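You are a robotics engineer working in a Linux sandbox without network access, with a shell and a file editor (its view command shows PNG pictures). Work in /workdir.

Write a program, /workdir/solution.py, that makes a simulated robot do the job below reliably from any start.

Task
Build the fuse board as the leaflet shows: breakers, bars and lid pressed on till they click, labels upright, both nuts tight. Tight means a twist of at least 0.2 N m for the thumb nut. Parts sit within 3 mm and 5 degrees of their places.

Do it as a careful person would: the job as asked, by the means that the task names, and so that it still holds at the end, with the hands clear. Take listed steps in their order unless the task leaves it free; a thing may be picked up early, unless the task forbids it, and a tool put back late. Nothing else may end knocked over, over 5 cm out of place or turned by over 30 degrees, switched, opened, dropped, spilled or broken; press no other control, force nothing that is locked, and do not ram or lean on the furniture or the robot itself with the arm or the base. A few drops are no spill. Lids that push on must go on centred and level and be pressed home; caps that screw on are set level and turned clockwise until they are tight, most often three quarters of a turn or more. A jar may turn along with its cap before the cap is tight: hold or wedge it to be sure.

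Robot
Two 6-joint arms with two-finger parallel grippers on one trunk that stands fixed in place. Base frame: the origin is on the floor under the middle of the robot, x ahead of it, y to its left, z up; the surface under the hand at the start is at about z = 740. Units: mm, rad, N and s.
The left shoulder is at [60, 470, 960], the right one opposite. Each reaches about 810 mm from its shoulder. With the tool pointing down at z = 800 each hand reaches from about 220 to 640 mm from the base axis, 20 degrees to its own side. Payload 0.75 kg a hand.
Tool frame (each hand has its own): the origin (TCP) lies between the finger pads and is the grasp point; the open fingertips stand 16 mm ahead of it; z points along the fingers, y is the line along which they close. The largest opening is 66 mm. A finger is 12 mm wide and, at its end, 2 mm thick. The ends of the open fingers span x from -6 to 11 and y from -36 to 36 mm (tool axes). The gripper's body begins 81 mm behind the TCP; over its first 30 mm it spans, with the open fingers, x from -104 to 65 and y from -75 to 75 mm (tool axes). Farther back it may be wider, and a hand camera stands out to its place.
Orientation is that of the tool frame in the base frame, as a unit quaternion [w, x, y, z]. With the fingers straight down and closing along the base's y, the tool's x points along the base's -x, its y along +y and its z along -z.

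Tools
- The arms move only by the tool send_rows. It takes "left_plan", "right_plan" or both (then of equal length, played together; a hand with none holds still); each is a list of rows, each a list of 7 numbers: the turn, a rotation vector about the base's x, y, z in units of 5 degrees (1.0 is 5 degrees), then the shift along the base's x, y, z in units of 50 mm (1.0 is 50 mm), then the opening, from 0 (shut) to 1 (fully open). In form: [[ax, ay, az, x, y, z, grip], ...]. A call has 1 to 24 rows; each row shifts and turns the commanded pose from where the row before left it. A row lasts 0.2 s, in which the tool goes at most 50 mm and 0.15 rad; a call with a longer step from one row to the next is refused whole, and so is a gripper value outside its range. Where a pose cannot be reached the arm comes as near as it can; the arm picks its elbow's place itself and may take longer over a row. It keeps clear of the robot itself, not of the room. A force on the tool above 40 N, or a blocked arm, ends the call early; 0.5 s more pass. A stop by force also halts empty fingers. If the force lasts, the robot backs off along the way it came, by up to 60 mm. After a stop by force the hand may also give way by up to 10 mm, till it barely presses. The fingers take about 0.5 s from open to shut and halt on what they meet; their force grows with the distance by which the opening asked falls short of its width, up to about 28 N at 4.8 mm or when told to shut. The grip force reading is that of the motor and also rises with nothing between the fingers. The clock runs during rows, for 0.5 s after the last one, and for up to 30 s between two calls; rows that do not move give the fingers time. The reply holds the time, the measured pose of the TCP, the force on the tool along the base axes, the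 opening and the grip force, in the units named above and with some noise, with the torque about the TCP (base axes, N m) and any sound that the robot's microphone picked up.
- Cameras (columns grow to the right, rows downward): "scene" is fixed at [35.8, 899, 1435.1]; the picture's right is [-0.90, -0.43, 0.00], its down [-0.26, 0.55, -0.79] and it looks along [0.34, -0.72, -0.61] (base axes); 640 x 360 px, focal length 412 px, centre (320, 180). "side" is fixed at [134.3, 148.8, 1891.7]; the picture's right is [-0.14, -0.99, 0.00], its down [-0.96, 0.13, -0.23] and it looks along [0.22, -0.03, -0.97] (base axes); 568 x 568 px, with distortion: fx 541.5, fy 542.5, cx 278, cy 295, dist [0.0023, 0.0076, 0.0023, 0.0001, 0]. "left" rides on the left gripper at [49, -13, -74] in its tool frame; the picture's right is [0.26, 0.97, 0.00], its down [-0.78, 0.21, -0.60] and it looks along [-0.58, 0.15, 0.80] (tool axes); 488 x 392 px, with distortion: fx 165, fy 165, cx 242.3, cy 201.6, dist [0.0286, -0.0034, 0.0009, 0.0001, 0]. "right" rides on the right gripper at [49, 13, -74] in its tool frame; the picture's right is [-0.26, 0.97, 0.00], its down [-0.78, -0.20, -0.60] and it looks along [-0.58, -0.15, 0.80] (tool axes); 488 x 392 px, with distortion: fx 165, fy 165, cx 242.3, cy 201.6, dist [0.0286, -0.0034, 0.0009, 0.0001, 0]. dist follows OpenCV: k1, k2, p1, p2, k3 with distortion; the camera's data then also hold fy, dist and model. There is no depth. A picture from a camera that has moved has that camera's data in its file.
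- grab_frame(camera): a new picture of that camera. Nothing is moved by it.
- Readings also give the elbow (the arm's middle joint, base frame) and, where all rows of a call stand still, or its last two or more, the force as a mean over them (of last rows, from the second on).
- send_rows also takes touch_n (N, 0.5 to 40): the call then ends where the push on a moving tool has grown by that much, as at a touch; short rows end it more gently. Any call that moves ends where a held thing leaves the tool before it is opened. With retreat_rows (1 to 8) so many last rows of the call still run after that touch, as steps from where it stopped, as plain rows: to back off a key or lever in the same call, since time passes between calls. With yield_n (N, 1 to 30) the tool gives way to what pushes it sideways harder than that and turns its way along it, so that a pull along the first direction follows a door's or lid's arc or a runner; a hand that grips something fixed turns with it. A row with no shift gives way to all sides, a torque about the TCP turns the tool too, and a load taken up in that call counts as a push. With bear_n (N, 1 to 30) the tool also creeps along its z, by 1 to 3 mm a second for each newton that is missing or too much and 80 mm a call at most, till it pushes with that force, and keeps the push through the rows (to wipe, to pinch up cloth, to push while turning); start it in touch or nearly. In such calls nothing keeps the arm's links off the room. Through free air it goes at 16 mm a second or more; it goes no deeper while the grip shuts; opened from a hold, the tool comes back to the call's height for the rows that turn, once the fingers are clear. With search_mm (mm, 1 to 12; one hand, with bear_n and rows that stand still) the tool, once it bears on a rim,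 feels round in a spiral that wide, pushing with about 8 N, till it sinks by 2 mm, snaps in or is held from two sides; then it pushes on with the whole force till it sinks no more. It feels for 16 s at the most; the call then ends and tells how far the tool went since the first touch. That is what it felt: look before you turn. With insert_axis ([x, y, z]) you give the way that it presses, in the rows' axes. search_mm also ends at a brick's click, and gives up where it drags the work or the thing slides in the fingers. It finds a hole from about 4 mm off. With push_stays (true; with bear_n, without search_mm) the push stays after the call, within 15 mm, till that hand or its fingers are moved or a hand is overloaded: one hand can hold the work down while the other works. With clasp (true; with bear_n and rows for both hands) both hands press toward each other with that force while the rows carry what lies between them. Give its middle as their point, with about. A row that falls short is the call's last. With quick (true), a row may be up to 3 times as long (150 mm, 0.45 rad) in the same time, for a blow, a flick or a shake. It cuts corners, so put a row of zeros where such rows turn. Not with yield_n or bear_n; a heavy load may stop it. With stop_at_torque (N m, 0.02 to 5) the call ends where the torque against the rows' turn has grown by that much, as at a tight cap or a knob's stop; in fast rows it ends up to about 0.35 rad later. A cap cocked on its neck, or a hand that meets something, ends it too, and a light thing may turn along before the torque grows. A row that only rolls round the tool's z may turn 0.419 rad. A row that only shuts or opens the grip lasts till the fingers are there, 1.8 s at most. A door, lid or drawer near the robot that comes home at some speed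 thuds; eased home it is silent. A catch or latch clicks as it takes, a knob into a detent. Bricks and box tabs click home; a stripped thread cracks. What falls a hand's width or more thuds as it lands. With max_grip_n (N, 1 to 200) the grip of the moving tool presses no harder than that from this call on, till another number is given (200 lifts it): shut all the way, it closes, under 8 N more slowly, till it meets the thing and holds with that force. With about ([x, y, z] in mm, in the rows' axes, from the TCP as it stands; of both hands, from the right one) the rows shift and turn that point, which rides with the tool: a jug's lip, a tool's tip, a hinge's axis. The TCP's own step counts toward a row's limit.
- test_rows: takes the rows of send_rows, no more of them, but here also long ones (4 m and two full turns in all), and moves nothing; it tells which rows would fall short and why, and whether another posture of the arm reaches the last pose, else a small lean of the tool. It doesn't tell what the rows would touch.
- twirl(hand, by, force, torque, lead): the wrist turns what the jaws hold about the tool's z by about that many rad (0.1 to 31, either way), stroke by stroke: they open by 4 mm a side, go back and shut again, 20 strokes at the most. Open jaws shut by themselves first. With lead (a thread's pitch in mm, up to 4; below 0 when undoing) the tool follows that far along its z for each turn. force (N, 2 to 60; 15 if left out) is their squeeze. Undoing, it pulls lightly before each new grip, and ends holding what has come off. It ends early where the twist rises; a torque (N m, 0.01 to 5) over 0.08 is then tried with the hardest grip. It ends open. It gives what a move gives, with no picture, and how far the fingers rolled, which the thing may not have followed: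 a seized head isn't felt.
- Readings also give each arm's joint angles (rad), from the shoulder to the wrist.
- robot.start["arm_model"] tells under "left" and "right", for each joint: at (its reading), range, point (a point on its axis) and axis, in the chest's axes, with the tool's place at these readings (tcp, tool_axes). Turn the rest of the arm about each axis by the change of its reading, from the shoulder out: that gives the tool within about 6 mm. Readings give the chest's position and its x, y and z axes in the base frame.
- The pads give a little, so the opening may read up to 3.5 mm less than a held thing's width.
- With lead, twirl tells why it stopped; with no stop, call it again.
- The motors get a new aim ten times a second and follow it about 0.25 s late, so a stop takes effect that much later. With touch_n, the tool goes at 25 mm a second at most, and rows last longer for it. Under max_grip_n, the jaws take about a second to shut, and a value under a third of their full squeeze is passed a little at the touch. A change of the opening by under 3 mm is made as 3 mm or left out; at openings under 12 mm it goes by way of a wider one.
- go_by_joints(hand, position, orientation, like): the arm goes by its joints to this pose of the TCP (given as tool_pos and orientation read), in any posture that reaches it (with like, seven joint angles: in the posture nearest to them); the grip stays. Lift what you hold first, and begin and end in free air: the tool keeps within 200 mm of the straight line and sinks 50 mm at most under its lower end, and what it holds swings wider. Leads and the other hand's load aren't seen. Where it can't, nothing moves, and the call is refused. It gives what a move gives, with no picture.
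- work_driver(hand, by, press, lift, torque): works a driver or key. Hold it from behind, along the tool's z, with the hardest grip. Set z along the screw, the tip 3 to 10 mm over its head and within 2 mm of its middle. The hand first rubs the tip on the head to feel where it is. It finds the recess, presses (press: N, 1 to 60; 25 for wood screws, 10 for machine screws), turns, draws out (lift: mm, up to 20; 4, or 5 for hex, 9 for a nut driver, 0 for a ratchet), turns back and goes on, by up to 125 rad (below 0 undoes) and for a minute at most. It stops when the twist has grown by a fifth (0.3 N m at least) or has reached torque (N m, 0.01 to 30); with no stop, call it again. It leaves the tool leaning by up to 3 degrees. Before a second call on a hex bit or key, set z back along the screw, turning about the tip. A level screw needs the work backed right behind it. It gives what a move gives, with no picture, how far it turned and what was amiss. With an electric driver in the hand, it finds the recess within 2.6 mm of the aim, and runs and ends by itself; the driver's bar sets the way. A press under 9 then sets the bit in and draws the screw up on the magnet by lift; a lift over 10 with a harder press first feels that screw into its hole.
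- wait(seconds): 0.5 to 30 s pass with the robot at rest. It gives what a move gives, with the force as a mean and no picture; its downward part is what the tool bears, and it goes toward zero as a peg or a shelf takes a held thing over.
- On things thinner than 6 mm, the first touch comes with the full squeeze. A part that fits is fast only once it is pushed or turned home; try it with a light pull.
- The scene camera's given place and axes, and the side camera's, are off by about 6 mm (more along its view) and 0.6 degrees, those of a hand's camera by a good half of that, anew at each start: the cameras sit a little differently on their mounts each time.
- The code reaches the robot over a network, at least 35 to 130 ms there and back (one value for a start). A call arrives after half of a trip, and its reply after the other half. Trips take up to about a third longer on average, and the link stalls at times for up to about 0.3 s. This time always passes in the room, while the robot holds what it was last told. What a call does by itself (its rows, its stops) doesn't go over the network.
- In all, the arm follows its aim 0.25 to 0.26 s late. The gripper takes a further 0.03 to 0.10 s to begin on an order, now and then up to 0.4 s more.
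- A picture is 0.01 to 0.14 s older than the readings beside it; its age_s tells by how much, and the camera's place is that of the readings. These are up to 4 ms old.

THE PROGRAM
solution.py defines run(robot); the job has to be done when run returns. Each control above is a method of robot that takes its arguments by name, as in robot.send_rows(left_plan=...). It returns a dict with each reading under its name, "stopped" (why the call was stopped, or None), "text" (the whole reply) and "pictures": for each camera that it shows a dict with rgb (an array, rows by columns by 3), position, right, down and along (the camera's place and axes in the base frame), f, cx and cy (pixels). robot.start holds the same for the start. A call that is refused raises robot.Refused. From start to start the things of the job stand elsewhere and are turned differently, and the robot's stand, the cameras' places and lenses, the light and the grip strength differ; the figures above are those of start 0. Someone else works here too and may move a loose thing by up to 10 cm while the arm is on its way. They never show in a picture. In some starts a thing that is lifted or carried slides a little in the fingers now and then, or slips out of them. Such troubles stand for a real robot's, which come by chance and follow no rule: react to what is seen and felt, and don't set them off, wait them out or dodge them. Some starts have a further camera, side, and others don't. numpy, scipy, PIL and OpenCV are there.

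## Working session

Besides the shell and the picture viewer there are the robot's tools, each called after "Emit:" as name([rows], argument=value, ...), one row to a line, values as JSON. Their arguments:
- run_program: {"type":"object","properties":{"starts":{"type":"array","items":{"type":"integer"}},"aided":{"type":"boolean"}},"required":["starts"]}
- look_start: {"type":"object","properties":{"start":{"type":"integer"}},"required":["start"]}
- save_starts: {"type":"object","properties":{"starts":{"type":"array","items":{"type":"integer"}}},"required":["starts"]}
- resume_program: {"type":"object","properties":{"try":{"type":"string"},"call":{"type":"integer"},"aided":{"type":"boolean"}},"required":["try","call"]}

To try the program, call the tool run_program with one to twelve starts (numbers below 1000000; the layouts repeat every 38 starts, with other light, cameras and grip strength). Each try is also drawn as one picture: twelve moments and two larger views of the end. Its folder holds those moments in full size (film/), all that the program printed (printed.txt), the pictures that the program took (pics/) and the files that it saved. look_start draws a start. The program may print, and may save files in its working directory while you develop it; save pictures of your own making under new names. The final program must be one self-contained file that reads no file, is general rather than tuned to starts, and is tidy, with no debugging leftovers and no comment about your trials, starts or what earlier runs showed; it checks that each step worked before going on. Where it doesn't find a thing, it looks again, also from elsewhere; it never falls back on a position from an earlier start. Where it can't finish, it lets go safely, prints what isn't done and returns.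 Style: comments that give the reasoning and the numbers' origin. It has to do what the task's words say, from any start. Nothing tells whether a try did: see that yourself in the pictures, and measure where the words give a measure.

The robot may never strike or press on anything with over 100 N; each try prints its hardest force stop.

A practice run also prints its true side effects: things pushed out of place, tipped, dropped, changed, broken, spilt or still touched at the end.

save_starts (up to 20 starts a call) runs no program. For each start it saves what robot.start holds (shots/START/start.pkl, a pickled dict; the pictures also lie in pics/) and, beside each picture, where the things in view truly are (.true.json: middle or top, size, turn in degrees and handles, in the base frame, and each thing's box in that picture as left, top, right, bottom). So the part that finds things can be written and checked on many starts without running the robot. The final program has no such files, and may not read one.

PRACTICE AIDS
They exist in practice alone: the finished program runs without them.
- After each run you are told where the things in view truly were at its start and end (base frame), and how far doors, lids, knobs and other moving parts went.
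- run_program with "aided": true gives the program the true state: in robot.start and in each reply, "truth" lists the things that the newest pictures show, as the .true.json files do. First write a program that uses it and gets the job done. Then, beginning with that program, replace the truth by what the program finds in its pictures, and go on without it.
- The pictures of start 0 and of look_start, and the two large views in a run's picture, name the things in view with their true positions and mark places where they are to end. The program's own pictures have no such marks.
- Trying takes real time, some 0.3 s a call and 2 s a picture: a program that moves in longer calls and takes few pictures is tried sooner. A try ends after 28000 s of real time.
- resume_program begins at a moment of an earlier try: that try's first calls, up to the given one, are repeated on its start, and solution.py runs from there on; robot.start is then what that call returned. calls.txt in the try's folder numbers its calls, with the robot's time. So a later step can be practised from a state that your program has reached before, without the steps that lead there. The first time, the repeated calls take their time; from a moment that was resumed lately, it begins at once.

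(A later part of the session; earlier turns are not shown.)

```bash
cd /workdir; cat src/50_motion.py
```

```text
# ---------------------------------------------------------------- moving an arm

# A joint trails its command by this much (rad) for friction, whichever way it last went.
FRICTION = np.array([2.8, 17, 7, 2.6, 4, 3.9]) * 1e-3
# The joints' stiffness in N m / rad, from how the force reading grows as the command goes beyond a touch.
STIFFNESS = np.array([50, 330, 280, 95, 46, 13])


class Trouble(Exception):
    """Something went otherwise than planned; the step in hand is looked at afresh."""


def eased(path, lengths):
    """Rows along a path whose legs take so many rows each at full speed. The first and last go at half speed."""
    way = np.r_[0, np.cumsum(lengths + 1e-9)]
    steps = np.ones(int(np.ceil(way[-1] + 0.9)))
    steps[[0, -1]] = 0.5
    marks = np.cumsum(steps) / steps.sum() * way[-1]
    return np.stack([np.interp(marks, way, column) for column in path.T], 1)


class Arm:
    """Drives one hand. The commands lead the wanted joint angles by what sag and friction will take off them."""

    def __init__(self, robot, scene, name):
        self.robot, self.scene, self.name = robot, scene, name
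        self.hand, self.tool = scene.hands[name], scene.hands[name].tool
        self.way, self.bias, self.grip, self.in_step, self.clicks = np.zeros(6), np.zeros(6), 1.0, False, 0
        self.note(robot.start)
        self.aim = self.tool.q + self.sag(self.tool.q)

    def note(self, reply):
        self.reply, self.tool.q = reply, read_joints(reply, self.name)
        self.hand.opening = reply[self.name + '_opening']
        self.clicks += bool(re.search('heard.*(snap|click)', reply['text']))

    def call(self, control, **arguments):
        try:
            self.note(getattr(self.robot, control)(**arguments))
        except self.robot.Refused as refusal:
            raise Trouble(f'{control} was refused: {refusal}')

    def sag(self, q):
        """What the arm's weight takes off each joint, as measured: in mrad, by levers in units of 100 mm."""
        T, axes, points = self.tool.chain(q)
        lever = lambda joint, point: np.cross(point - points[joint], -Z) @ axes[joint] / 100
        elbow, wrist, tip = points[2], points[3], T[:3, 3]
        return 1e-3 * np.array([0, -27.9 - 11 * lever(1, elbow) + 5.3 * lever(1, wrist), 11.8 - 5.8 * lever(2, wrist),
                                -4 * lever(3, tip), -0.5 - 3.1 * lever(4, tip), 1])

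    def sync(self):
        """Rows only add to the command, which is unknown at the start and after a stop; this sets it outright."""
        T = self.tool.chain(self.aim)[0]
        x, y, z, w = Rotation.from_matrix(T[:3, :3]).as_quat()
        self.call('go_by_joints', hand=self.name, position=T[:3, 3].tolist(), orientation=[w, x, y, z],
                  like=np.insert(self.aim, 2, 0).tolist())
        self.in_step, self.bias = True, np.zeros(6)

    def send(self, aims, grips=None, **options):
        """Plays commanded joint angles, one a row."""
        T = self.tool.chain(np.vstack([self.aim, aims]))[0]
        rows = np.c_[turn_of(T[1:, :3, :3] @ T[:-1, :3, :3].swapaxes(1, 2)) / (5 * DEG),
                     np.diff(T[:, :3, 3], axis=0) / 50, np.broadcast_to(self.grip if grips is None else grips, len(aims))]
        for first in range(0, len(rows), 24):
            part = rows[first:first + 24]
            self.call('send_rows', **{self.name + '_plan': part.tolist()}, **options)
            self.aim, self.grip = aims[first + len(part) - 1], part[-1, 6]
            if self.reply['stopped']:
                self.aim, self.in_step = self.tool.q, False
                raise Trouble(f'the {self.name} arm was stopped: {self.reply["stopped"]}')

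    def follow(self, path, speed=42, rest=1, grip=None, force=0, **options):
        """Takes the joints along a path of readings, at speed mm a row, and learns from where they come to rest."""
        start, path = self.tool.q, np.vstack([self.tool.q, path])
        T = self.tool.chain(path)[0]
        turns = norm(turn_of(T[1:, :3, :3] @ T[:-1, :3, :3].swapaxes(1, 2)), axis=1)
        wanted = eased(path, np.maximum(norm(np.diff(T[:, :3, 3], axis=0), axis=1), turns * 350) / speed)
        aims, way, lead = [], self.way, self.aim - start - self.sag(start) - self.bias - FRICTION * self.way
        lead = np.clip(lead, -0.008, 0.008) * (force == 0)
        for q, step in zip(wanted, np.diff(wanted, axis=0, prepend=[start])):
            self.way = np.clip(self.way + step / 0.001, -1, 1)
            lead = lead * np.where(np.abs(step) > 0.0005, 0.8, 1) * (np.abs(self.way + way) > 0.5)
            aims.append(q + self.sag(q) + self.bias + FRICTION * self.way + lead + self.strain(q, force))
        self.send(self.within_limits(np.array(aims + aims[-1:] * rest)), grip, **options)
        if force:
            return
        gone = np.minimum(np.abs(self.tool.q - start) / 0.004, 1) * np.abs(self.way)
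        self.bias += 0.15 * gone * (wanted[-1] + lead - self.tool.q)

    def within_limits(self, aims):
        """Halves rows that would go further than a row may: 50 mm and 0.15 rad."""
        for _ in range(5):
            T = self.tool.chain(np.vstack([self.aim, aims]))[0]
            steps = np.array([gap(a, b) for a, b in zip(T, T[1:])])
            long = np.flatnonzero((norm(steps[:, :3], axis=1) > 49.5) | (norm(steps[:, 3:], axis=1) > 0.148))
            if not len(long):
                return aims
            aims = np.insert(aims, long, (np.vstack([self.aim, aims])[long] + aims[long]) / 2, 0)
        raise Trouble(f'the {self.name} arm has no smooth way there')

    def straight(self, A, B):
        """Joint readings along the straight way from one true pose to another."""
        step = gap(A, B)
        count = int(max(norm(step[:3]) / 6, norm(step[3:]) / 0.04)) + 1
        return self.tool.joints(nudged(A, np.outer(np.arange(1, count + 1) / count, step)))

    def line(self, *stops, speed=20, **options):
        path = np.vstack([self.straight(A, B) for A, B in zip([self.tool.T, *stops], stops)])
        if self.tool.margin(path[-1]) < -0.12 or np.abs(np.diff(path, axis=0)).max(initial=0) > 1:
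            raise Trouble(f'the {self.name} arm can not reach there')
        self.follow(path, speed, **options)

    def outline(self):
        """Balls round the open hand and what it holds, in the tool's frame."""
        held = self.hand.held
        if held is None:
            return balls_at(OPEN), RADII
        skin = place(held.local, held.shape.skin)
        return np.vstack([balls_at(self.hand.opening), skin]), np.r_[RADII, np.zeros(len(skin), int)]

    def above(self, T, room, least, way=Z):
        """The first pose over T, by least mm or more, with room all round; or the last that the arm reaches."""
        heights = np.arange(0, 160, 5)
        poses, (points, radii) = shifted(T, np.outer(heights, way)), self.outline()
        enough = (room.headroom(place(poses, points), radii, 10) > 5) & (heights >= least)
        beyond = self.tool.margin(self.tool.joints(poses[1:])) < -0.06
        return poses[(enough | np.r_[beyond, True]).argmax()]

    def travel(self, T, sky, opening=None):
        """Goes straight up, across by the joints, and straight down to T. The shoulder lifts it over what is high."""
        if not self.in_step:
            self.line(self.above(self.tool.T, sky, 0))
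            self.sync()
        start, (points, radii) = self.tool.T, self.outline()
        ends = np.array([self.above(start, sky, 0), self.above(T, sky, 0)])
        way, lifts = np.linspace(*self.tool.joints(ends), 25), np.outer(np.arange(0, 0.5, 0.025), np.eye(6)[1])
        poses = self.tool.at(way[:, None] - lifts).reshape(-1, 4, 4)
        needed = lifts[np.minimum(sky.headroom(place(poses, points), radii, 10), 3).reshape(25, -1).argmax(1)]
        needed = (needed - 0.03 * np.abs(np.arange(25) - np.arange(25)[:, None])[..., None]).max(1)
        way[1:-1] -= needed[1:-1]
        self.follow(np.vstack([self.straight(start, ends[0]), way, self.straight(ends[1], T)]),
                    34 if self.hand.held else 44, grip=None if opening is None else opening / OPEN)

    def strain(self, q, force, twist=0):
        """By how much the commands must lead the joints for the pads to push down so hard, and turn clockwise."""
        T, axes, points = self.tool.chain(q)
        pads = place(T, PADS)
        return np.array([axis @ (np.cross(pads - point, -Z * force) / 1000 - Z * twist)
                         for axis, point in zip(axes, points)]) / STIFFNESS

    def press(self, T, force, rows=3, rest=1):
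        """Pushes straight down at pose T. A command that merely lay lower would also push sideways, and slide."""
        q = self.tool.joints(T)
        self.way = np.clip((self.tool.joints(shifted(T, -Z * 3)) - q) / 0.001, -1, 1) * (force > 0)
        aim = q + self.sag(q) + self.bias + FRICTION * self.way + self.strain(q, force)
        self.send(self.within_limits(np.vstack([np.linspace(self.aim, aim, rows + 1)[1:]] + [aim] * rest)))

    def twist(self, poses, torque):
        """Turns the hand through poses while it presses down a little. Tells whether it got to the end."""
        try:
            self.follow(self.tool.joints(poses), 48, force=3, stop_at_torque=torque)
        except Trouble as trouble:
            if 'torque' not in str(trouble):
                raise
            return False
        self.press(self.tool.T, 0, rows=1, rest=0)
        return True

    def jaws(self, opening):
        self.send(np.tile(self.aim, (2, 1)), min(opening / OPEN, 1))

    def look(self):
        picture = self.robot.grab_frame(camera=self.name)['pictures'][self.name]
        return self.scene.see(self.hand, picture)
```

```bash
cd /workdir; cat src/70_job.py
```

```text
# ---------------------------------------------------------------- the job

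# By kind: the height over its seat at which it is lined up, the height at which it can first catch on a rim,
# the height at which the fingers must have room to let it go, and whether it clicks.
Fit = collections.namedtuple('Fit', 'over entry loose clicks')
FITS = {'grommet': Fit(45, 23, 2, False), 'neutral': Fit(34, 8.8, 3, True), 'earth': Fit(34, 8.8, 3, True),
        'comb': Fit(42, 8.3, 5, False), 'sleeve': Fit(75, 53, 2, False), 'cover': Fit(45, 13, 2, False),
        'nut': Fit(35, 10.6, 7, False), 'lid': Fit(36, 5.1, 2, True),
        **{kind: Fit(85, 33.3, 2, True) for kind in MODULES}}
# A module comes down this far aside, clear of its neighbour and of the comb's trough.
MODULE_ASIDE = np.array([2, -3, 0])
# Breakers click at about 20 N and bars at 25 N; the robot stops by itself at 40 N.
PUSHES = 12, 20, 27, 34
# Twice the twist that the task asks for, since the arm feels it only to some tenths.
TWIST = 0.4
# The places on the mat at which the first pictures are aimed, then those for a further search.
SURVEY = ([('right', x, y) for x, y in ((0, -400), (-200, -400), (-200, -180), (-40, -200))]
          + [('left', x, y) for x, y in ((-70, 60), (-200, 70), (-200, 330), (0, 330))])
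BEAT = np.array([(x, y, 0) for x in (-220, -70, 80) for y in (-400, -250, -90, 70, 230, 390)], float)


def way_out(T):
    """As near to straight up as the open fingers can go without brushing what is between them."""
    return unit(Z - T[:3, 1] * T[2, 1])


class Job:
    def __init__(self, robot):
        self.robot, self.scene = robot, Scene()
        self.belief, self.housing = self.scene.belief, self.scene.housing
        self.arms = {name: Arm(robot, self.scene, name) for name in self.scene.hands}
        self.parked, self.in_hand, self.sky = set(), None, None

    # ------------------------------------------------------------ moving about

    def park(self, arm):
        if arm.name not in self.parked:
            arm.travel(self.scene.base.T @ pose(DOWN, (300, -450 * arm.tool.side, 1030)), self.sky, OPEN)
            self.parked.add(arm.name)

    def use(self, name):
        """An arm to work with, once the other is out of its way."""
        self.park(self.arms['left' if name == 'right' else 'right'])
        self.parked.discard(name)
        return self.arms[name]

    # ------------------------------------------------------------ looking

    def view_from(self, point, sight, charge, name=None):
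        """Takes a hand, the named one if it can, to where a point lies at sight in its frame. Returns its arm."""
        planner = Planner(self.scene)
        wanted = [other == name if name else other not in self.parked for other in planner.names]
        name, T = planner.pointing(point, sight, OPEN, 0, charge - np.c_[wanted] * (20 if name else 2))
        arm = self.use(name)
        arm.travel(T, self.sky, OPEN)
        return arm

    def view_of(self, point, heading, name=None):
        """A view from 180 mm above, with the camera facing about that way."""
        return self.view_from(point, Z * 180, 3 * ATTITUDES[:, :2, 0] @ (np.cos(heading), np.sin(heading)), name)

    def view_aslant(self, point, name):
        """A close view between the open fingers, about 50 degrees off the vertical."""
        sight = np.array([-35, 0, 55])
        return self.view_from(point, sight, 25 * np.abs(ATTITUDES[:, 2] @ unit(sight) + 0.65), name)

    def survey(self):
        scene, shots, evidence = self.scene, [], []
        for name, arm in self.arms.items():
            scene.see(arm.hand, self.robot.start['pictures'][name])
            arm.sync()
        self.sky = Room(scene.hazards + [Thing('clutter', np.eye(4))])
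        for name, x, y in SURVEY:
            arm = self.view_of(np.array([x, y, 0]), 0, name)
            shots.append((arm.hand, self.robot.grab_frame(camera=arm.name)['pictures'][arm.name]))
            scene.see(*shots[-1])
        # The first pictures are fitted once more with all that the later ones taught about the arms.
        for shot in shots:
            view = scene.see(*shot).view
            view.freeze()
            evidence.append(Evidence(view))
        for arm in self.arms.values():
            arm.note(arm.reply)
        Search(scene, evidence).find(scene.parts)
        self.seek(scene.parts, np.array([80, -330, 0]), 3, evidence)

    def seek(self, parts, near, views, evidence=()):
        """Looks for lost parts from ever new places, beginning near a point."""
        evidence, near = list(evidence), near * (1, 1, 0)
        places = [near, near, *BEAT[np.argsort(norm(BEAT - near, axis=1))]]
        for k, point in enumerate(places[:views]):
            if all(part.local is not None for part in parts):
                return
            try:
                view = self.view_of(point, 2.4 * k + dice.normal(0, 0.3)).look().view
            except Trouble:
                continue
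            view.freeze()
            evidence.append(Evidence(view))
            if len(evidence) > 1:
                Search(self.scene, evidence[-4:], fallen=True).find(parts)

    def look(self, arm):
        """Takes a picture. Loose parts that have gone from their places are sought in it anew."""
        edges = arm.look()
        doubtful = [part for part in self.scene.loose if part is not self.in_hand
                    and edges.agreement(part)[1] < 0.25 * edges.agreement(part)[0] - 5]
        if doubtful:
            search = Search(self.scene, [Evidence(edges.view)], fallen=True)
            search.explain([thing for thing in self.scene.things if thing not in doubtful])
            gone = [part for part in doubtful if search.judge(part)[0] < 0]
            for part in gone:
                part.lose()
            search.find(gone)
        return edges

    def confirm(self, part, view, guesses):
        """Tells whether a picture shows a part at one of some poses. If not, the part is sought in all of it."""
        search = Search(self.scene, [Evidence(view)], fallen=True)
        part.lose()
        search.explain(self.scene.things)
        if any(search.judge(Thing(part.kind, T))[0] > 0 and search.take(part, T, 0.45) for T in guesses):
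            return True
        search.find([part])
        return False

    def check_hold(self, arm, part, doubt):
        """Looks how the part now lies in the fingers, where it may have slid."""
        self.belief.loosen(part, doubt)
        edges = self.look(arm)
        shown, matched = edges.agreement(part)
        if matched < 0.35 * shown:
            before = self.belief.memory()
            self.belief.loosen(part, spreads((6, 1, 6), (3, 15, 3)))
            self.belief.seek(edges.view, self.scene.things, [part], 0.8)
            shown, again = self.belief.fit([edges.view], self.scene.things, [part])[0].agreement(part)
            if again < max(1.3 * matched, 0.3 * shown):
                self.belief.recall(before)

    def touched(self, arm):
        """A push bends the arm in ways that its readings don't tell."""
        self.belief.loosen(arm.tool, np.repeat([0, 0.003], 6))

    # ------------------------------------------------------------ picking and placing

    def pick(self, leg):
        arm, part = self.use(leg.hand), leg.part
        part.local = leg.start
        T = part.T @ leg.grasp
        arm.travel(arm.above(T, Planner(self.scene, part).room, HOVER, way_out(T)), self.sky, OPEN)
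        self.belief.admit(part, spreads(3, 4))
        if not self.confirm(part, self.look(arm).view, [part.T]):
            raise Trouble(f'the {part.kind} is not where it was')
        T, room = part.T @ leg.grasp, Planner(self.scene, part).room
        leeway = room.leeway(T[None], np.array([min(leg.width + PLAY, OPEN)]))[0]
        # The spare room is shared between the fingers' insides and outsides.
        opening = min(leg.width + PLAY + (0, 2, 4, 7, 10)[leeway], OPEN)
        height = (arm.tool.T - T)[:3, 3] @ way_out(T)
        arm.line(shifted(T, way_out(T) * 0.75 * height), speed=10, grip=opening / OPEN)
        arm.line(T, speed=10)
        if norm(gap(arm.tool.T, T)[:3]) > 2:
            arm.line(T, speed=10)
        blocked = norm(gap(arm.tool.T, T)[:3]) > 4.5
        if not blocked:
            arm.jaws(0)
        # The pads give by up to 3.5 mm.
        if blocked or not -5 < arm.hand.opening - leg.width < 3:
            arm.jaws(opening)
            arm.line(arm.above(arm.tool.T, room, HOVER, way_out(T)))
            raise Trouble(f'the fingers missed the {part.kind}')
        # The jaws bring the part to their middle.
        local = inv(arm.tool.T) @ part.T
        part.local, part.parent = shifted(local, -Y * place(local @ leg.grasp, PADS)[1]), arm.tool
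        arm.hand.held = part
        self.belief.admit(part, spreads(1.5, 2.5))
        return arm, room

    def release(self, arm, room, spare):
        part = arm.hand.held
        arm.press(arm.tool.T, 0, rows=2, rest=0)
        T = part.T
        arm.jaws(arm.hand.opening + spare)
        part.local, part.parent, arm.hand.held = T, self.scene.bench, None
        self.belief.admit(part, spreads(1.5, 3))
        arm.line(arm.above(arm.tool.T, room, HOVER, way_out(arm.tool.T)), speed=16)

    def put(self, arm, spot, room):
        part = arm.hand.held
        arm.travel(arm.above(spot @ inv(part.local), room, 25), self.sky)
        self.check_hold(arm, part, spreads(1.5, 3))
        arm.line(shifted(spot, Z * 15) @ inv(part.local), shifted(spot, -Z * 1.5) @ inv(part.local), speed=9)
        if part.middle[2] - place(spot, part.shape.middle)[2] > 5:
            raise Trouble(f'something is under the {part.kind}')
        self.release(arm, room, PLAY + 4)
        part.local = room.settle(part.shape, SET_DOWN.get(part.kind, UPRIGHT), part.T[None])[0]

    def recover(self):
        """Frees the hands: a part that has fallen counts as lost, one that is still held is put down."""
        for h, arm in enumerate(self.arms.values()):
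            for attempt in range(4):
                part = arm.hand.held
                if part is None:
                    break
                with contextlib.suppress(Trouble):
                    arm.jaws(0)
                    if arm.hand.opening < 4:
                        part.lose()
                        arm.hand.held = None
                        break
                    planner, so_far = Planner(self.scene, part), np.where(np.arange(2) == h, 0, np.inf)[:, None]
                    grasp, width = inv(part.local)[None], np.array([arm.hand.opening])
                    self.put(arm, planner.any_spot(grasp, width, so_far, part.middle)[2], planner.room)

    def let_go(self, arm):
        """Lowers a part that could not be put down properly onto whatever is under it."""
        part = arm.hand.held
        if part:
            room = Planner(self.scene, part).room
            arm.line(shifted(arm.tool.T, -Z * room.headroom(place(part.T, part.shape.skin), 0, 0)), speed=9)
            self.release(arm, room, PLAY + 4)

    def make_room(self, part):
        """Moves the nearest loose part that keeps the fingers from this one, or else just the nearest."""
        others = sorted((other for other in self.scene.loose if other is not part),
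                        key=lambda other: other.shape.outside(place(inv(other.T), part.middle)[None])[0])[:5]
        freeing = []
        for other in others:
            T, other.local = other.local, None
            freeing += [other] * int(Planner(self.scene, part).can_pick())
            other.local = T
        for other in freeing + others:
            with contextlib.suppress(Trouble):
                leg = Planner(self.scene, other).leg_aside(part.middle)
                break
        else:
            raise Trouble(f'there is no way to bring the {part.kind} to its seat')
        self.in_hand = leg.part
        try:
            arm, room = self.pick(leg)
            self.put(arm, leg.goal, room)
        finally:
            self.in_hand = part

    # ------------------------------------------------------------ seating

    def push(self, arm, T):
        """Presses down at T, ever harder, till it clicks. Tells whether it did."""
        clicks = arm.clicks
        for force in PUSHES:
            arm.press(shifted(T, Z * (arm.tool.T - T)[2, 3]), force)
            if arm.clicks > clicks:
                break
        self.touched(arm)
        return arm.clicks > clicks

    def insert(self, arm, seat, room):
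        """Brings the held part into its seat and lets it go. Tells whether it clicked."""
        part, clicks, pushes = arm.hand.held, arm.clicks, 0
        fit, aside = FITS[part.kind], MODULE_ASIDE * (part.kind in MODULES)

        def at(height, shift=0):
            return shifted(seat.T, Z * height + shift) @ inv(part.local)

        def height():
            return part.middle[2] - place(seat.T, part.shape.middle)[2]

        arm.travel(at(fit.over, 1.5 * aside), self.sky)
        self.check_hold(arm, part, spreads(1.5, 3))
        # The arm is too soft to slide a part about on a rim, so one that catches is lifted and tried again.
        for attempt in range(12):
            dither = np.r_[dice.normal(0, 0.6, 2), 0] * (attempt > 2)
            arm.line(*[at(fit.over - 6, aside)] * (attempt == 0), at(fit.entry + 8, aside + dither), speed=12)
            self.check_hold(arm, part, spreads(0.7, 1.5))
            arm.line(at(fit.entry + 4, aside + dither), speed=4)
            arm.line(at(fit.entry + 1, aside + dither), at(max(fit.entry - 9, -1), aside + dither), speed=4)
            if fit.entry > 12 and height() < fit.entry - 3:
                arm.line(at(max(fit.entry - 14, 1), dither), at(-1, dither), speed=6)
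            if not fit.clicks:
                if height() > 2:
                    arm.press(shifted(at(0), Z * height()), 5)
                if height() < min(fit.entry - 2, fit.loose + 3):
                    break
            elif height() < 10:
                pushes += 1
                if arm.clicks > clicks or self.push(arm, at(0)) or (pushes > 1 and height() < fit.entry - 2):
                    break
            self.touched(arm)
        else:
            raise Trouble(f'the {part.kind} does not go into its seat')
        self.release(arm, room, PLAY + 1)
        return arm.clicks > clicks

    def thumb(self, part):
        """Presses a part that lies in its seat with the shut fingertips. Returns the arm and whether it clicked."""
        top = (4, 0, NOSE_TOP) if part.kind in MODULES else (0, 0, 2 * part.shape.middle[2])
        planner = Planner(self.scene)
        name, T = planner.pointing(place(part.T, top) + Z * 5, FINGERTIP, 0, 30, 0)
        arm, grasp = self.use(name), inv(part.T) @ shifted(T, -Z * 5)
        arm.travel(arm.above(T, planner.room, 20), self.sky, 0)
        self.look(arm)
        arm.line(shifted(part.T @ grasp, Z * 12), part.T @ grasp, speed=7)
        clicked = self.push(arm, part.T @ grasp)
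        arm.press(arm.tool.T, 0, rows=2, rest=0)
        arm.line(arm.above(arm.tool.T, planner.room, HOVER), speed=16)
        self.belief.loosen(part, spreads((0.5, 0.5, 3), 2))
        return arm, clicked

    def misfit(self, part, seat):
        """How far a part is from its seat: across and upward in mm, and in degrees."""
        shift = part.middle - place(seat.T, part.shape.middle)
        if part.kind in ROUND:
            return norm(shift[:2]), shift[2], np.arccos(min(abs(part.T[2, 2]), 1)) / DEG
        return norm(shift[:2]), shift[2], min(norm(gap(T, part.T)[3:]) for T in seat.T @ ways_round(part.kind)) / DEG

    def lies_in(self, arm, part, seat, clicked):
        """Looks whether a part that was let go is over its seat and below the rim."""
        edges = self.look(arm)
        shown, matched = edges.agreement(part)
        if matched < 0.55 * shown + 3:
            T = part.T
            self.confirm(part, edges.view, [T, seat.T])
            if part.local is None and clicked:
                part.local = T
        if part.local is None:
            raise Trouble(f'the {part.kind} is not to be seen at its seat')
        if not clicked and part.kind != 'nut' and self.misfit(part, seat)[1] > 1:
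            # A picture from above tells little of heights.
            self.belief.loosen(part, spreads((0, 0, 1.5), 0))
            self.look(self.view_aslant(part.middle, arm.name))
        across, up, turn = self.misfit(part, seat)
        return across < 3 and turn < 8 and up < FITS[part.kind].entry - 1.5

    def screw(self, nut, seat):
        """Turns a nut down in bouts of about two turns, with a look between them, till it is tight."""
        planner, stops, idle = Planner(self.scene, nut), 0, 0
        name, poses = planner.strokes(seat.T)
        arm, poses = self.use(name), inv(seat.T) @ poses
        turns = (len(poses) - 1) * 5 / 360
        arm.travel(arm.above(nut.T @ poses[0], planner.room, 25), self.sky, NUT_OPENING)
        lowest = np.inf
        for bout in range(9):
            self.belief.loosen(nut, spreads((0.3, 0.3, 1.5), 0.5))
            self.look(arm)
            up = self.misfit(nut, seat)[1]
            idle, lowest = idle + 1 if up > lowest - 0.5 else 0, min(lowest, up)
            # It is tight when the twist has stopped it twice down on the cover, or the pads only slip there.
            if up < 1.5 and (stops > 1 or idle > 2):
                return
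            if idle > 2:
                break
            stroke = shifted(seat.T @ poses, Z * max(up, 0))
            if bout:
                arm.line(*shifted(stroke[:0:-3], Z * 25), speed=48)
            arm.line(shifted(stroke[0], Z * 15), stroke[0], speed=12)
            try:
                for k in range(1 if stops else int(np.ceil(2 / turns))):
                    if k:
                        arm.follow(arm.tool.joints(stroke[::-1]), 48, rest=0)
                    arm.jaws(0)
                    if abs(arm.hand.opening - 25) > 3:
                        raise Trouble('the fingers missed the nut')
                    # The thread's pitch is 1 mm.
                    up = max(up - turns, 0)
                    stroke = shifted(seat.T @ poses, Z * up)
                    if not arm.twist(stroke, TWIST):
                        stops += 1
                        break
                    stops = 0
                    arm.jaws(NUT_OPENING)
            finally:
                arm.jaws(NUT_OPENING)
                arm.line(shifted(arm.tool.T, Z * 28), speed=14)
            if not arm.in_step:
                arm.sync()
            nut.local = shifted(seat.T, Z * up)
        raise Trouble('the nut does not go down')

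    def finish(self, arm, part, seat, clicked):
        """Checks a part that was let go at its seat, and does what is left to do. Tells whether it is home."""
        if not self.lies_in(arm, part, seat, clicked) and not clicked:
            return False
        if FITS[part.kind].clicks and not clicked:
            arm, clicked = self.thumb(part)
            if not self.lies_in(arm, part, seat, clicked) and not clicked:
                return False
        if part.kind == 'nut':
            part.local = shifted(seat.T, Z * self.misfit(part, seat)[1])
            self.screw(part, seat)
        across, up, turn = self.misfit(part, seat)
        if part.kind == 'grommet' and 1.8 < up < 5:
            # Only its underside has a groove, 3 mm deep. So it stands on its head.
            part.local = part.T @ overturned('grommet')
        return clicked or (not FITS[part.kind].clicks and across < 3 and up <= 1.8 and turn < 5)

    # ------------------------------------------------------------ the steps

    def plan(self, parts, seat):
        fit = FITS[parts[0].kind]
        for skews in SKEWS:
            leg = min((Planner(self.scene, part).first_leg(shifted(seat.T, Z * fit.loose), fit.over, skews)
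                       for part in parts), key=lambda leg: leg.cost)
            if np.isfinite(leg.cost):
                break
        return leg

    def advance(self, kind, seat):
        """Takes a part of this kind one leg further. Tells whether it is then home."""
        parts = [self.in_hand] if self.in_hand else [p for p in self.scene.parts if p.kind == kind and p.seat is None]
        if all(part.local is None for part in parts):
            self.seek(parts[:1], np.zeros(3) if parts[0].last is None else parts[0].last, len(BEAT) + 2)
        parts = [part for part in parts if part.local is not None]
        if not parts:
            raise Trouble(f'no {kind} is to be seen')
        leg = self.plan(parts, seat)
        if not np.isfinite(leg.cost):
            self.make_room(leg.part)
            return False
        self.in_hand = leg.part
        seat = Frame(inv(self.housing.T) @ shifted(leg.goal, -Z * FITS[kind].loose), self.housing)
        arm, room = self.pick(leg)
        if not leg.last:
            self.put(arm, leg.goal, room)
            return False
        return self.finish(arm, leg.part, seat, self.insert(arm, seat, room))

    def mount(self, kind, seat):
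        self.in_hand = None
        for _ in range(14):
            try:
                if self.advance(kind, seat):
                    part = self.in_hand
                    part.local, part.parent, part.seat = inv(self.housing.T) @ part.T, self.housing, seat
                    self.belief.admit(part, spreads(0.5, 0.7))
                    return True
            except Trouble as trouble:
                print(f'{kind}: {trouble}')
                self.recover()
        return False

    def build(self):
        left = list(SEATS)
        try:
            self.survey()
            while left and self.mount(left[0][0], Frame(left[0][1], self.housing)):
                left.pop(0)
        except Trouble as trouble:
            print(trouble)
        for arm in self.arms.values():
            with contextlib.suppress(Trouble):
                self.let_go(arm)
                self.park(arm)
        print('Not done: ' + ', '.join(kind for kind, _ in left) if left else 'The fuse board is built.')


def run(robot):
    Job(robot).build()
```

```bash
cd /workdir; cat src/60_plan.py src/48_room.py src/45_scene.py
```

```text
# ---------------------------------------------------------------- planning

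BAR_HOLDS = ([(Y, 55.5, (x, 0, 19), abs(x) / 4) for x in (0, 2.5, -2.5)] + [(X, 13.4, (0, 0, 19), 0.5)]
             + [(Z, 33.4, (x, 0, 16.7), 2) for x in (2.5, -2.5)])
# Where a part may be held: the line along which the jaws close, its width there, the middle of the pads, and a
# cost. Holds beside the middle keep the fingertips off the mat where a thin part lies flat.
HOLDS = {
    **{kind: [(X, 44.2, (0, y, 58.5), 0.6 * (y != 0)) for y in (0, 3 * slots, -3 * slots)]
       + [(Y, 18 * slots - 1.5, (0, 0, 56), 1)]
       + [(Z, 47.3, (x, y, 23.6), 3) for x in (33, -33) for y in (3 * slots, -3 * slots)] for kind, (slots, _) in MODULES.items()},
    'neutral': BAR_HOLDS, 'earth': BAR_HOLDS,
    'grommet': [(X, 12.6, (0, 0, z), 0) for z in (13.5, 9)]
    + [(axis, width, (x, 0, 11.2), 0.5) for axis, width in ((Y, 28.5), (Z, 22.4)) for x in (2.5, -2.5)],
    'sleeve': [(X, 15.8, (0, y, z), abs(y) / 4) for y in (0, 2.5, -2.5) for z in (10, 30)] + [(Z, 39.8, (0, 0, 19.9), 4)],
    'nut': [(X, 25.3, (0, 0, z), 0) for z in (5.5, 10.5)] + [(Z, NUT_HEIGHT, (0, 0, 8), 4)],
    # The comb's teeth leave room for a finger only at the ends of its spine. A tooth serves to set it upright.
    'comb': [(X, 9.8, (0, y, 19.5), 0) for y in (75.5, -75.5)] + [(Y, 7.2, (13, y, 23.2), 6) for y in (9, -9)]
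    + [(Z, 23.8, (2, 0, 11.9), 2)],
    'cover': [(X, 8.4, (x, 0, 43), 0) for x in (FIN_X, -FIN_X)],
    'lid': [(X, 57.3, (0, y, 14), abs(y) / 10) for y in (0, 25, -25, 50, -50)],
}
ROUND = 'sleeve', 'nut'
# The ways in which a part may be put down between two legs, if more than upright.
SET_DOWN = {'grommet': UPRIGHT + ON_END + ON_SIDE, 'neutral': UPRIGHT + ON_END, 'earth': UPRIGHT + ON_END,
            'sleeve': UPRIGHT * 3 + ON_SIDE[:1], **{kind: UPRIGHT + ON_SIDE for kind in MODULES}}
# A leg is one pick and one place. Costs are in the same units: risk and time, by judgement.
LEG_COST, CRAMP_COSTS = 8, np.array([np.inf, 7, 3, 1, 0])
HOVER, NUT_OPENING = 40, 36
# Square grasps are tried first, then those that are askew by these degrees as well.
SKEWS = (0,), (0, 7, -7, 13, -13)
DOWN = np.diag([-1., 1, -1])
ATTITUDES = np.array([rot(spin(2, towards * DEG) @ X * lean * DEG) @ spin(2, yaw * DEG) @ DOWN
                      for lean in range(0, 64, 7) for towards in range(0, 360, 15) for yaw in range(0, 360, 30)])


def overturned(kind):
    """The turn that stands a part on its head in the same place."""
    middle = SHAPES[kind].middle
    return pose(p=middle) @ pose(rot(X * np.pi)) @ pose(p=-middle)


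def spins(kind):
    """Turns of a round part, which make no difference to it. Half a turn will do: the jaws are alike."""
    return pose(spin(2, np.arange(0, 180, 15) * DEG if kind in ROUND else np.zeros(1)))


def ways_round(kind):
    """The ways round in which a part fits its seat. Labels, levers and the comb's teeth leave only one."""
    if kind in ROUND:
        return np.vstack([spins(kind), overturned(kind) @ spins(kind)])
    return np.array([np.eye(4)] + [HALF_TURN] * (kind in ('grommet', 'neutral', 'earth', 'blank', 'cover', 'lid')))


@functools.cache
def grasps_of(kind, skews):
    """The poses of the tool in a part's frame at which only the pads meet the part, with width and cost.
    Jaws that close askew by a few degrees still hold by friction, and each degree adds 3 mm to the reach."""
    found, angles = [], np.arange(0, 360, 7.5) * DEG
    for (axis, width, point, cost), sense, skew in itertools.product(HOLDS[kind], (1, -1), skews):
        across = np.roll(axis, 1)
        R = rot(np.outer(angles, axis)) @ np.c_[np.cross(sense * axis, across), sense * axis, across]
        R = R @ spin(0, skew * DEG)
        poses, width = pose(R, point - R @ PADS), width / np.cos(skew * DEG) + 0.12 * abs(skew)
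        points = place(poses, balls_at(min(width + PLAY, OPEN)))
        clear = (SHAPES[kind].outside(points.reshape(-1, 3)).reshape(len(poses), -1) > RADII + 0.3).all(1)
        found += [(T, width, cost + (skew / 6) ** 2) for T in poses[clear]]
    return tuple(np.array(column) for column in zip(*found))


# A hand takes a part, which lies at start, in a grasp and brings it to goal: its seat, if the leg is the last.
Leg = collections.namedtuple('Leg', 'cost hand part start grasp width goal last')


class Planner:
    """Weighs poses of the hands among all things but one part, and finds that part's way to its seat."""

    def __init__(self, scene, part=None):
        self.scene, self.part, self.names = scene, part, list(scene.hands)
        self.room = Room([thing for thing in scene.things if thing is not part] + scene.hazards)

    def effort(self, T, widths, rise):
        """The cost for either hand of being at poses T, and of coming there from rise mm above."""
        slack = np.array([hand.tool.slack(T, rise) for hand in self.scene.hands.values()])
        leeway, some = np.zeros(len(T), int), np.flatnonzero(slack.max(0) > 0)
        leeway[some] = self.room.leeway(T[some], np.minimum(np.broadcast_to(widths, len(T))[some] + PLAY, OPEN))
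        # Best are fingers that point down, jaws that close level and a camera that looks down on the work.
        bearing = 4 * (1 + T[:, 2, 2]) + 6 * T[:, 2, 1] ** 2 + 2 * (1 + T[:, 2, :3] @ (-0.6, 0, 0.8))
        return np.where(slack > 0, bearing + CRAMP_COSTS[leeway] + 3 * np.exp(-np.abs(slack) / 0.08), np.inf)

    def costs(self, poses, grasps, widths, rise=HOVER):
        """The effort by hand, pose of the part and grasp."""
        flat = poses.reshape(-1, 4, 4)
        down, skew = (flat[:, 2, :3] @ grasps[:, :3, k].T for k in (2, 1))
        i, j = np.nonzero((down < -0.25) & (np.abs(skew) < 0.75))
        costs = np.full((2, len(flat), len(grasps)), np.inf, np.float32)
        costs[:, i, j] = self.effort(flat[i] @ grasps[j], widths[j], rise)
        return costs.reshape(2, *poses.shape[:-2], len(grasps))

    def spots(self, count):
        """Random poses of the part on bare mat, most of them where both arms reach, and the cost of each."""
        shape, tries = self.part.shape, 12 * count
        R = spin(2, dice.uniform(0, 7, tries)) @ dice.choice(SET_DOWN.get(self.part.kind, UPRIGHT), tries)
        shoulders = place(self.scene.base.T, SHOULDER * (1, 0, 1))
        middles = np.c_[dice.triangular(MAT[0][0], MAT[0][0], MAT[0][1], tries),
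                        shoulders[1] + dice.laplace(0, 150, tries)]
        poses = pose(R, np.c_[middles - (R @ shape.middle)[:, :2], -(R @ shape.hull.T)[:, 2].min(1)])
        points = place(poses, np.vstack([shape.hull, shape.spots[::2]])) * (1, 1, 0)
        on_mat = (SHAPES['mat'].outside(points.reshape(-1, 3) - 4 * Z).reshape(tries, -1) < -3.9).all(1)
        some = np.flatnonzero(on_mat & (self.room.headroom(points, 0, 8) >= 0))[:count]
        return poses[some], 1.0 * (self.room.headroom(points[some], 0, 18) < 0)

    def starts(self):
        """The part's pose, in all turns that are the same to it. One of them has a round part's x level."""
        T = self.part.T
        if self.part.kind in ROUND:
            T = T @ pose(spin(2, np.arctan2(-T[2, 0], T[2, 1])))
        return T @ spins(self.part.kind)

    def first_leg(self, seat, rise, skews, count=500):
        """The first leg of the cheapest way to a seat, by up to three places on the mat."""
        kind, (grasps, widths, charges) = self.part.kind, grasps_of(self.part.kind, skews)
        starts, seats = self.starts(), seat @ ways_round(kind)
        picking, seating = self.costs(starts, grasps, widths), self.costs(seats, grasps, widths, rise)
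        # By hand and grasp: the cost of the rest of the way once the part is held so, and where it goes next.
        direct = seating.min(1)
        onward, via, opening = direct, None, picking.min(1) + charges + LEG_COST
        if (opening + direct).min() > opening.min() + direct.min() + LEG_COST + 2:
            spots, crowding = self.spots(count // 4 if kind in ROUND else count)
            spots = spots[:, None] @ spins(kind)
            there = self.costs(spots, grasps, widths)
            for _ in range(3 * (len(spots) > 0)):
                beyond = (there + (charges + LEG_COST + onward)[:, None, None]).min((0, 2, 3)) + crowding
                via = (there + beyond[:, None, None]).reshape(2, -1, len(grasps))
                onward = np.minimum(direct, via.min(1))
        h, g = np.unravel_index((opening + onward).argmin(), direct.shape)
        last = direct[h, g] <= onward[h, g]
        goal = seats[seating[h, :, g].argmin()] if last else spots.reshape(-1, 4, 4)[via[h, :, g].argmin()]
        return Leg((opening + onward)[h, g], self.names[h], self.part, starts[picking[h, :, g].argmin()],
                   grasps[g], widths[g], goal, last)

    def any_spot(self, grasps, widths, so_far, shunned):
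        """The best hand, grasp and spot for putting the part down, away from a point. so_far is by hand and grasp."""
        spots, crowding = self.spots(400)
        crowding += np.maximum(130 - norm(place(spots, self.part.shape.middle) - shunned, axis=1), 0) / 5
        total = self.costs(spots, grasps, widths) + crowding[:, None] + so_far[:, None]
        if not np.isfinite(total).any():
            raise Trouble(f'there is no place to put the {self.part.kind} down')
        h, s, g = np.unravel_index(total.argmin(), total.shape)
        return h, g, spots[s]

    def leg_aside(self, shunned):
        grasps, widths, charges = grasps_of(self.part.kind, SKEWS[-1])
        starts = self.starts()
        picking = self.costs(starts, grasps, widths)
        h, g, spot = self.any_spot(grasps, widths, picking.min(1) + charges, shunned)
        return Leg(0, self.names[h], self.part, starts[picking[h, :, g].argmin()], grasps[g], widths[g], spot, False)

    def can_pick(self):
        return np.isfinite(self.costs(self.starts(), *grasps_of(self.part.kind, SKEWS[-1])[:2])).any()

    def pointing(self, point, tip, opening, rise, charge):
        """The best hand and pose for having the tool's point tip at a point. charge adds to the attitudes' costs."""
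        T = pose(ATTITUDES, point - ATTITUDES @ tip)
        total = self.effort(T, opening - PLAY, rise) + charge
        if not np.isfinite(total).any():
            raise Trouble(f'no hand reaches {np.round(point)}')
        h, k = np.unravel_index(total.argmin(), total.shape)
        return self.names[h], T[k]

    def strokes(self, seat):
        """The hand and the row of poses, clockwise about a nut's seat, that give the longest stroke."""
        grasps, widths, _ = grasps_of('nut', SKEWS[0])
        grasps = grasps[(place(grasps, PADS)[:, 2] > NUT_HEIGHT / 2 + 1) & (grasps[:, 2, 2] < -0.55)]
        # Two laps, so that no stroke is cut in two where the angles begin anew.
        nuts = seat @ pose(spin(2, -np.arange(0, 720, 5) * DEG))
        costs = self.costs(nuts, grasps, np.full(len(grasps), NUT_OPENING - PLAY))
        best = 0, None, None
        for h, g in np.ndindex(2, len(grasps)):
            q = self.scene.hands[self.names[h]].tool.joints(nuts @ grasps[g])
            smooth = np.r_[True, np.abs(np.diff(q, axis=0)).max(1) < 0.3]
            fine = np.r_[False, (costs[h, :, g] < 9) & smooth, False]
            for first, end in np.flatnonzero(np.diff(fine)).reshape(-1, 2):
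                worth = min(end - first, 48) / (4 + costs[h, first:end, g].mean())
                if worth > best[0] and end - first > 5:
                    spare = max(end - first - 48, 0) // 2
                    best = worth, self.names[h], nuts[first + spare:end - spare] @ grasps[g]
        if not best[0]:
            raise Trouble('no hand can turn the nut')
        return best[1:]


# ---------------------------------------------------------------- room for the hand

def gripper_balls():
    """Balls that fill the gripper: middle in the tool's frame, radius, and the finger (1, -1) that carries it."""
    finger = [(17, 14.5, -48, 11), (10, 16, -70, 12), (-10, 16, -70, 12)]
    for z in (15.5, 12, 8, 3, -3, -10, -18, -26, -35, -45, -55):
        back, front, inner, outer = (np.interp(-z, (-15.75, 35, 57), ends) for ends in
                                     ((-2.35, -20.7, -28.5), (7.55, 17.8, 18), (0, 5, 6.5), (1.4, 23.1, 24)))
        r = min(int((15.75 - z) / 12), 4)
        finger += [(x, y, z, r) for x in np.linspace(back + r, front - r, int((front - back) / (6 + 2 * r)) + 2)
                   for y in (inner + r, outer - r)]
    rail = [(x, y, -96, 15) for x in (-8, 8) for y in range(-60, 61, 20)]
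    camera = [ball for side in (1, -1) for ball in ((54, 14 * side, -82, 17), (32, 10 * side, -95, 15))]
    body = [(-84, 0, -130, 28), (-50, 0, -145, 22), (0, 0, -140, 38), (0, 0, -200, 45)]
    balls = np.array([(x, side * y, z, r, side) for x, y, z, r in finger for side in (1, -1)]
                     + [(*ball, 0) for ball in rail + camera + body], np.float32)
    return balls[:, :3], balls[:, 3].astype(np.int32), balls[:, 4]


BALLS, RADII, CARRIERS = gripper_balls()
# The jaws open by at least this much more than what they hold: twice the error of a move on either side.
PLAY = 6
# The room that a hand may have to spare, in steps.
SPARES = 0, 2, 4, 7


def balls_at(opening):
    return BALLS + np.multiply.outer(np.multiply.outer(opening, CARRIERS / 2), Y).astype(np.float32)


class Room(Relief):
    """A relief with copies in which all things have grown sideways by 0 to 60 mm."""

    def __init__(self, things):
        super().__init__(things)
        self.grown = np.empty((61, *self.map.shape), np.uint8)
        self.grown[0] = np.clip(self.map + 10.5, 0, 255)
        for k in range(60):
            # Crosses and squares by turns add up to an octagon.
            kernel = cv2.getStructuringElement(cv2.MORPH_RECT if k % 2 else cv2.MORPH_CROSS, (3, 3))
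            self.grown[k + 1] = cv2.dilate(self.grown[k], kernel)

    def headroom(self, points, radii, spare):
        """How far the lowest of some balls is above whatever is under it or within spare mm of that."""
        return (points[..., 2] - radii + 10 - self.grown[(radii + spare, *self.cells(points))]).min(-1)

    def leeway(self, T, openings):
        """For hands at many poses: how many of the steps of spare room each has. None means that it collides."""
        steps = np.zeros(len(T), int)
        for first in range(0, len(T), 1000):
            some = np.arange(first, min(first + 1000, len(T)))
            points = place(T[some].astype(np.float32), balls_at(openings[some]))
            for spare in SPARES:
                free = self.headroom(points, RADII, spare) > 0.3
                some, points = some[free], points[free]
                steps[some] += 1
        return steps


# ---------------------------------------------------------------- the scene

def first_gain(picture):
    """A guess at the gains that take out a camera's colour cast: the palest things in view are white."""
    pixels = np.asarray(picture['rgb'], float)[::3, ::3].reshape(-1, 3)
    pale = pixels.min(1)
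    return RGB[COLOUR['white']] / np.median(pixels[pale >= np.percentile(pale, 96)], 0)


class Hand:
    """What is known of one hand: its pose, the place of its camera, its opening and what it holds."""

    def __init__(self, name, scene):
        self.name, s = name, 1 if name == 'right' else -1
        self.tool = Tool(s, scene.base)
        axes = [(-.256 * s, .9667, 0), (-.776, -.2055 * s, -.5964), (-.5765, -.1527 * s, .8027)]
        self.drawn_mount = pose(Rotation.from_matrix(np.transpose(axes)).as_matrix(), (48.8, 13 * s, -74.5))
        self.mount = Frame(self.drawn_mount, self.tool)
        self.opening, self.held, self.gain, self.pictures, self.seen_at = OPEN, None, None, 0, np.zeros(6)
        # The joints read 1 to 3 degrees off; the camera sits some 3 mm and 0.3 degrees off its drawn place.
        scene.belief.admit(self.tool, np.repeat([2 * DEG, WANDER], 6))
        scene.belief.admit(self.mount, spreads((3, 2, 4), 0.35))

    def fingers(self):
        """Both blades, then the coarser parts of the gripper, which only serve to mask what they hide."""
        sides = [(side, pose(p=Y * side * self.opening / 2)) for side in (1, -1)]
        return ([Thing(('blade', side), T, self.tool, plain=False) for side, T in sides]
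                + [Thing(('knuckle', side), T, self.tool, plain=False) for side, T in sides]
                + [Thing('palm', np.eye(4), self.tool, plain=False)])


class Part(Thing):
    """A part of the board. Its pose is None while it isn't found."""

    def __init__(self, kind):
        super().__init__(kind)
        self.seat, self.last = None, None

    def lose(self):
        self.last, self.local = self.last if self.local is None else self.middle, None


class Scene:
    """All things in the mat's frame, whose origin lies under the middle of the housing."""

    def __init__(self):
        self.belief, self.bench = Belief(), Frame(np.eye(4))
        # The housing stands within the left arm's reach, on a level table whose top is at z = 740.
        self.base = Frame(pose(p=(-560, -90, -748)))
        self.belief.admit(self.base, spreads((45, 65, 3), (0.1, 0.1, 0.5)))
        self.mat, self.table, self.housing = (Thing(k, np.eye(4), self.bench) for k in ('mat', 'table', 'housing'))
        self.belief.admit(self.housing, spreads((1, 1, 0.1), (0.02, 0.02, 0.2)))
        self.fixed, self.parts = [self.mat, self.table, self.housing], [Part(kind) for kind, _ in SEATS]
        # The leaflet stands behind the housing. It is only kept clear of, as is the robot's own trunk.
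        self.hazards = [Thing('leaflet', pose(p=(165, -25, 0)), self.bench), Thing('trunk', np.eye(4), self.base)]
        self.hands = {name: Hand(name, self) for name in ('left', 'right')}

    @property
    def things(self):
        return self.fixed + [part for part in self.parts if part.local is not None]

    @property
    def loose(self):
        return [part for part in self.parts if part.local is not None and part.parent is self.bench]

    @property
    def built(self):
        return self.fixed + [part for part in self.parts if part.seat is not None]

    def share(self, edges):
        """How much of the fixed things' edges was found; where little of them shows, it counts as a half."""
        shown, matched = sum(edges.agreement(thing) for thing in self.fixed)
        return (matched + 40) / (shown + 80)

    def distrust(self, hand):
        self.belief.loosen(hand.tool, np.repeat([0.7 * DEG, 0], 6))
        self.belief.loosen(hand.mount, spreads(0.5, 0.1))
        self.belief.loosen(self.base, spreads((4, 4, 1), (0.03, 0.03, 0.2)))

    def register(self, view):
        """Finds the mat and the housing in a picture whose camera is still much in doubt. Tells how well."""
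        belief, found = self.belief, []
        before = belief.memory()
        for attempt in range(12):
            belief.recall(before)
            # The cover passes for the housing in a blurred picture, so the search starts from several places.
            if attempt:
                belief.apply(dice.multivariate_normal(belief.moved, belief.P, check_valid='ignore'))
            for step in (0.8, 0.25):
                belief.seek(view, self.things, self.fixed, step)
            found.append((self.share(belief.fit([view], self.things, self.fixed, 4)[0]), belief.memory()))
            if found[-1][0] > 0.56:
                break
        share, after = max(found, key=lambda entry: entry[0])
        belief.recall(after if share > 0.42 else before)
        return share

    def see(self, hand, picture):
        """Corrects the hand and all things that its picture shows. Returns the edges that were sought."""
        belief, tool = self.belief, hand.tool
        tool.q = tool.solve(camera_pose(picture) @ inv(hand.drawn_mount))
        kept = 0.9 * np.exp(-norm(tool.q - hand.seen_at) / 0.5)
        belief.fade(tool, np.repeat([1, kept], 6), WANDER)
        tool.wander, hand.seen_at = tool.wander * kept, tool.q
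        view = View(picture, hand.mount, first_gain(picture) if hand.gain is None else hand.gain, hand.fingers())
        sought = self.things
        if hand.pictures == 0:
            belief.seek(view, [], view.riders[:2], 1.2)
            belief.fit([view], [], view.riders[:2], 3)
        if hand.pictures < 4 and hand.held is None:
            sought += view.riders[:2]
        if belief.doubt(hand.mount, self.bench, place(view.T, Z * 200)) > 6:
            self.register(view)
        before = belief.memory()
        edges = belief.fit([view], self.things, sought)[0]
        if self.share(edges) < 0.3:
            # The mat and the housing aren't where they should be: what is known of this arm may be wrong.
            after, share = belief.memory(), self.share(edges)
            belief.recall(before)
            self.distrust(hand)
            if self.register(view) > share + 0.15:
                edges = belief.fit([view], self.things, sought)[0]
            else:
                belief.recall(after)
        if hand.pictures < 4:
            hand.gain = self.true_gain(view)
            view.balance(hand.gain)
        if hand.pictures < 2:
            # The first pictures are taken from afar, where a wrong edge is easily matched.
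            self.distrust(hand)
        hand.pictures += 1
        return edges

    def true_gain(self, view):
        """The gains that give the mat its known colour, averaged with those of the pictures before."""
        grid, _, colour, tones = view.render(self.things, 8)
        mat = colour == COLOUR['mat']
        if mat.sum() < 100:
            return view.gain
        return np.sqrt(view.gain * np.median(tones[mat] / (view.read(grid, view.raw)[mat] + 0.5), 0))
```

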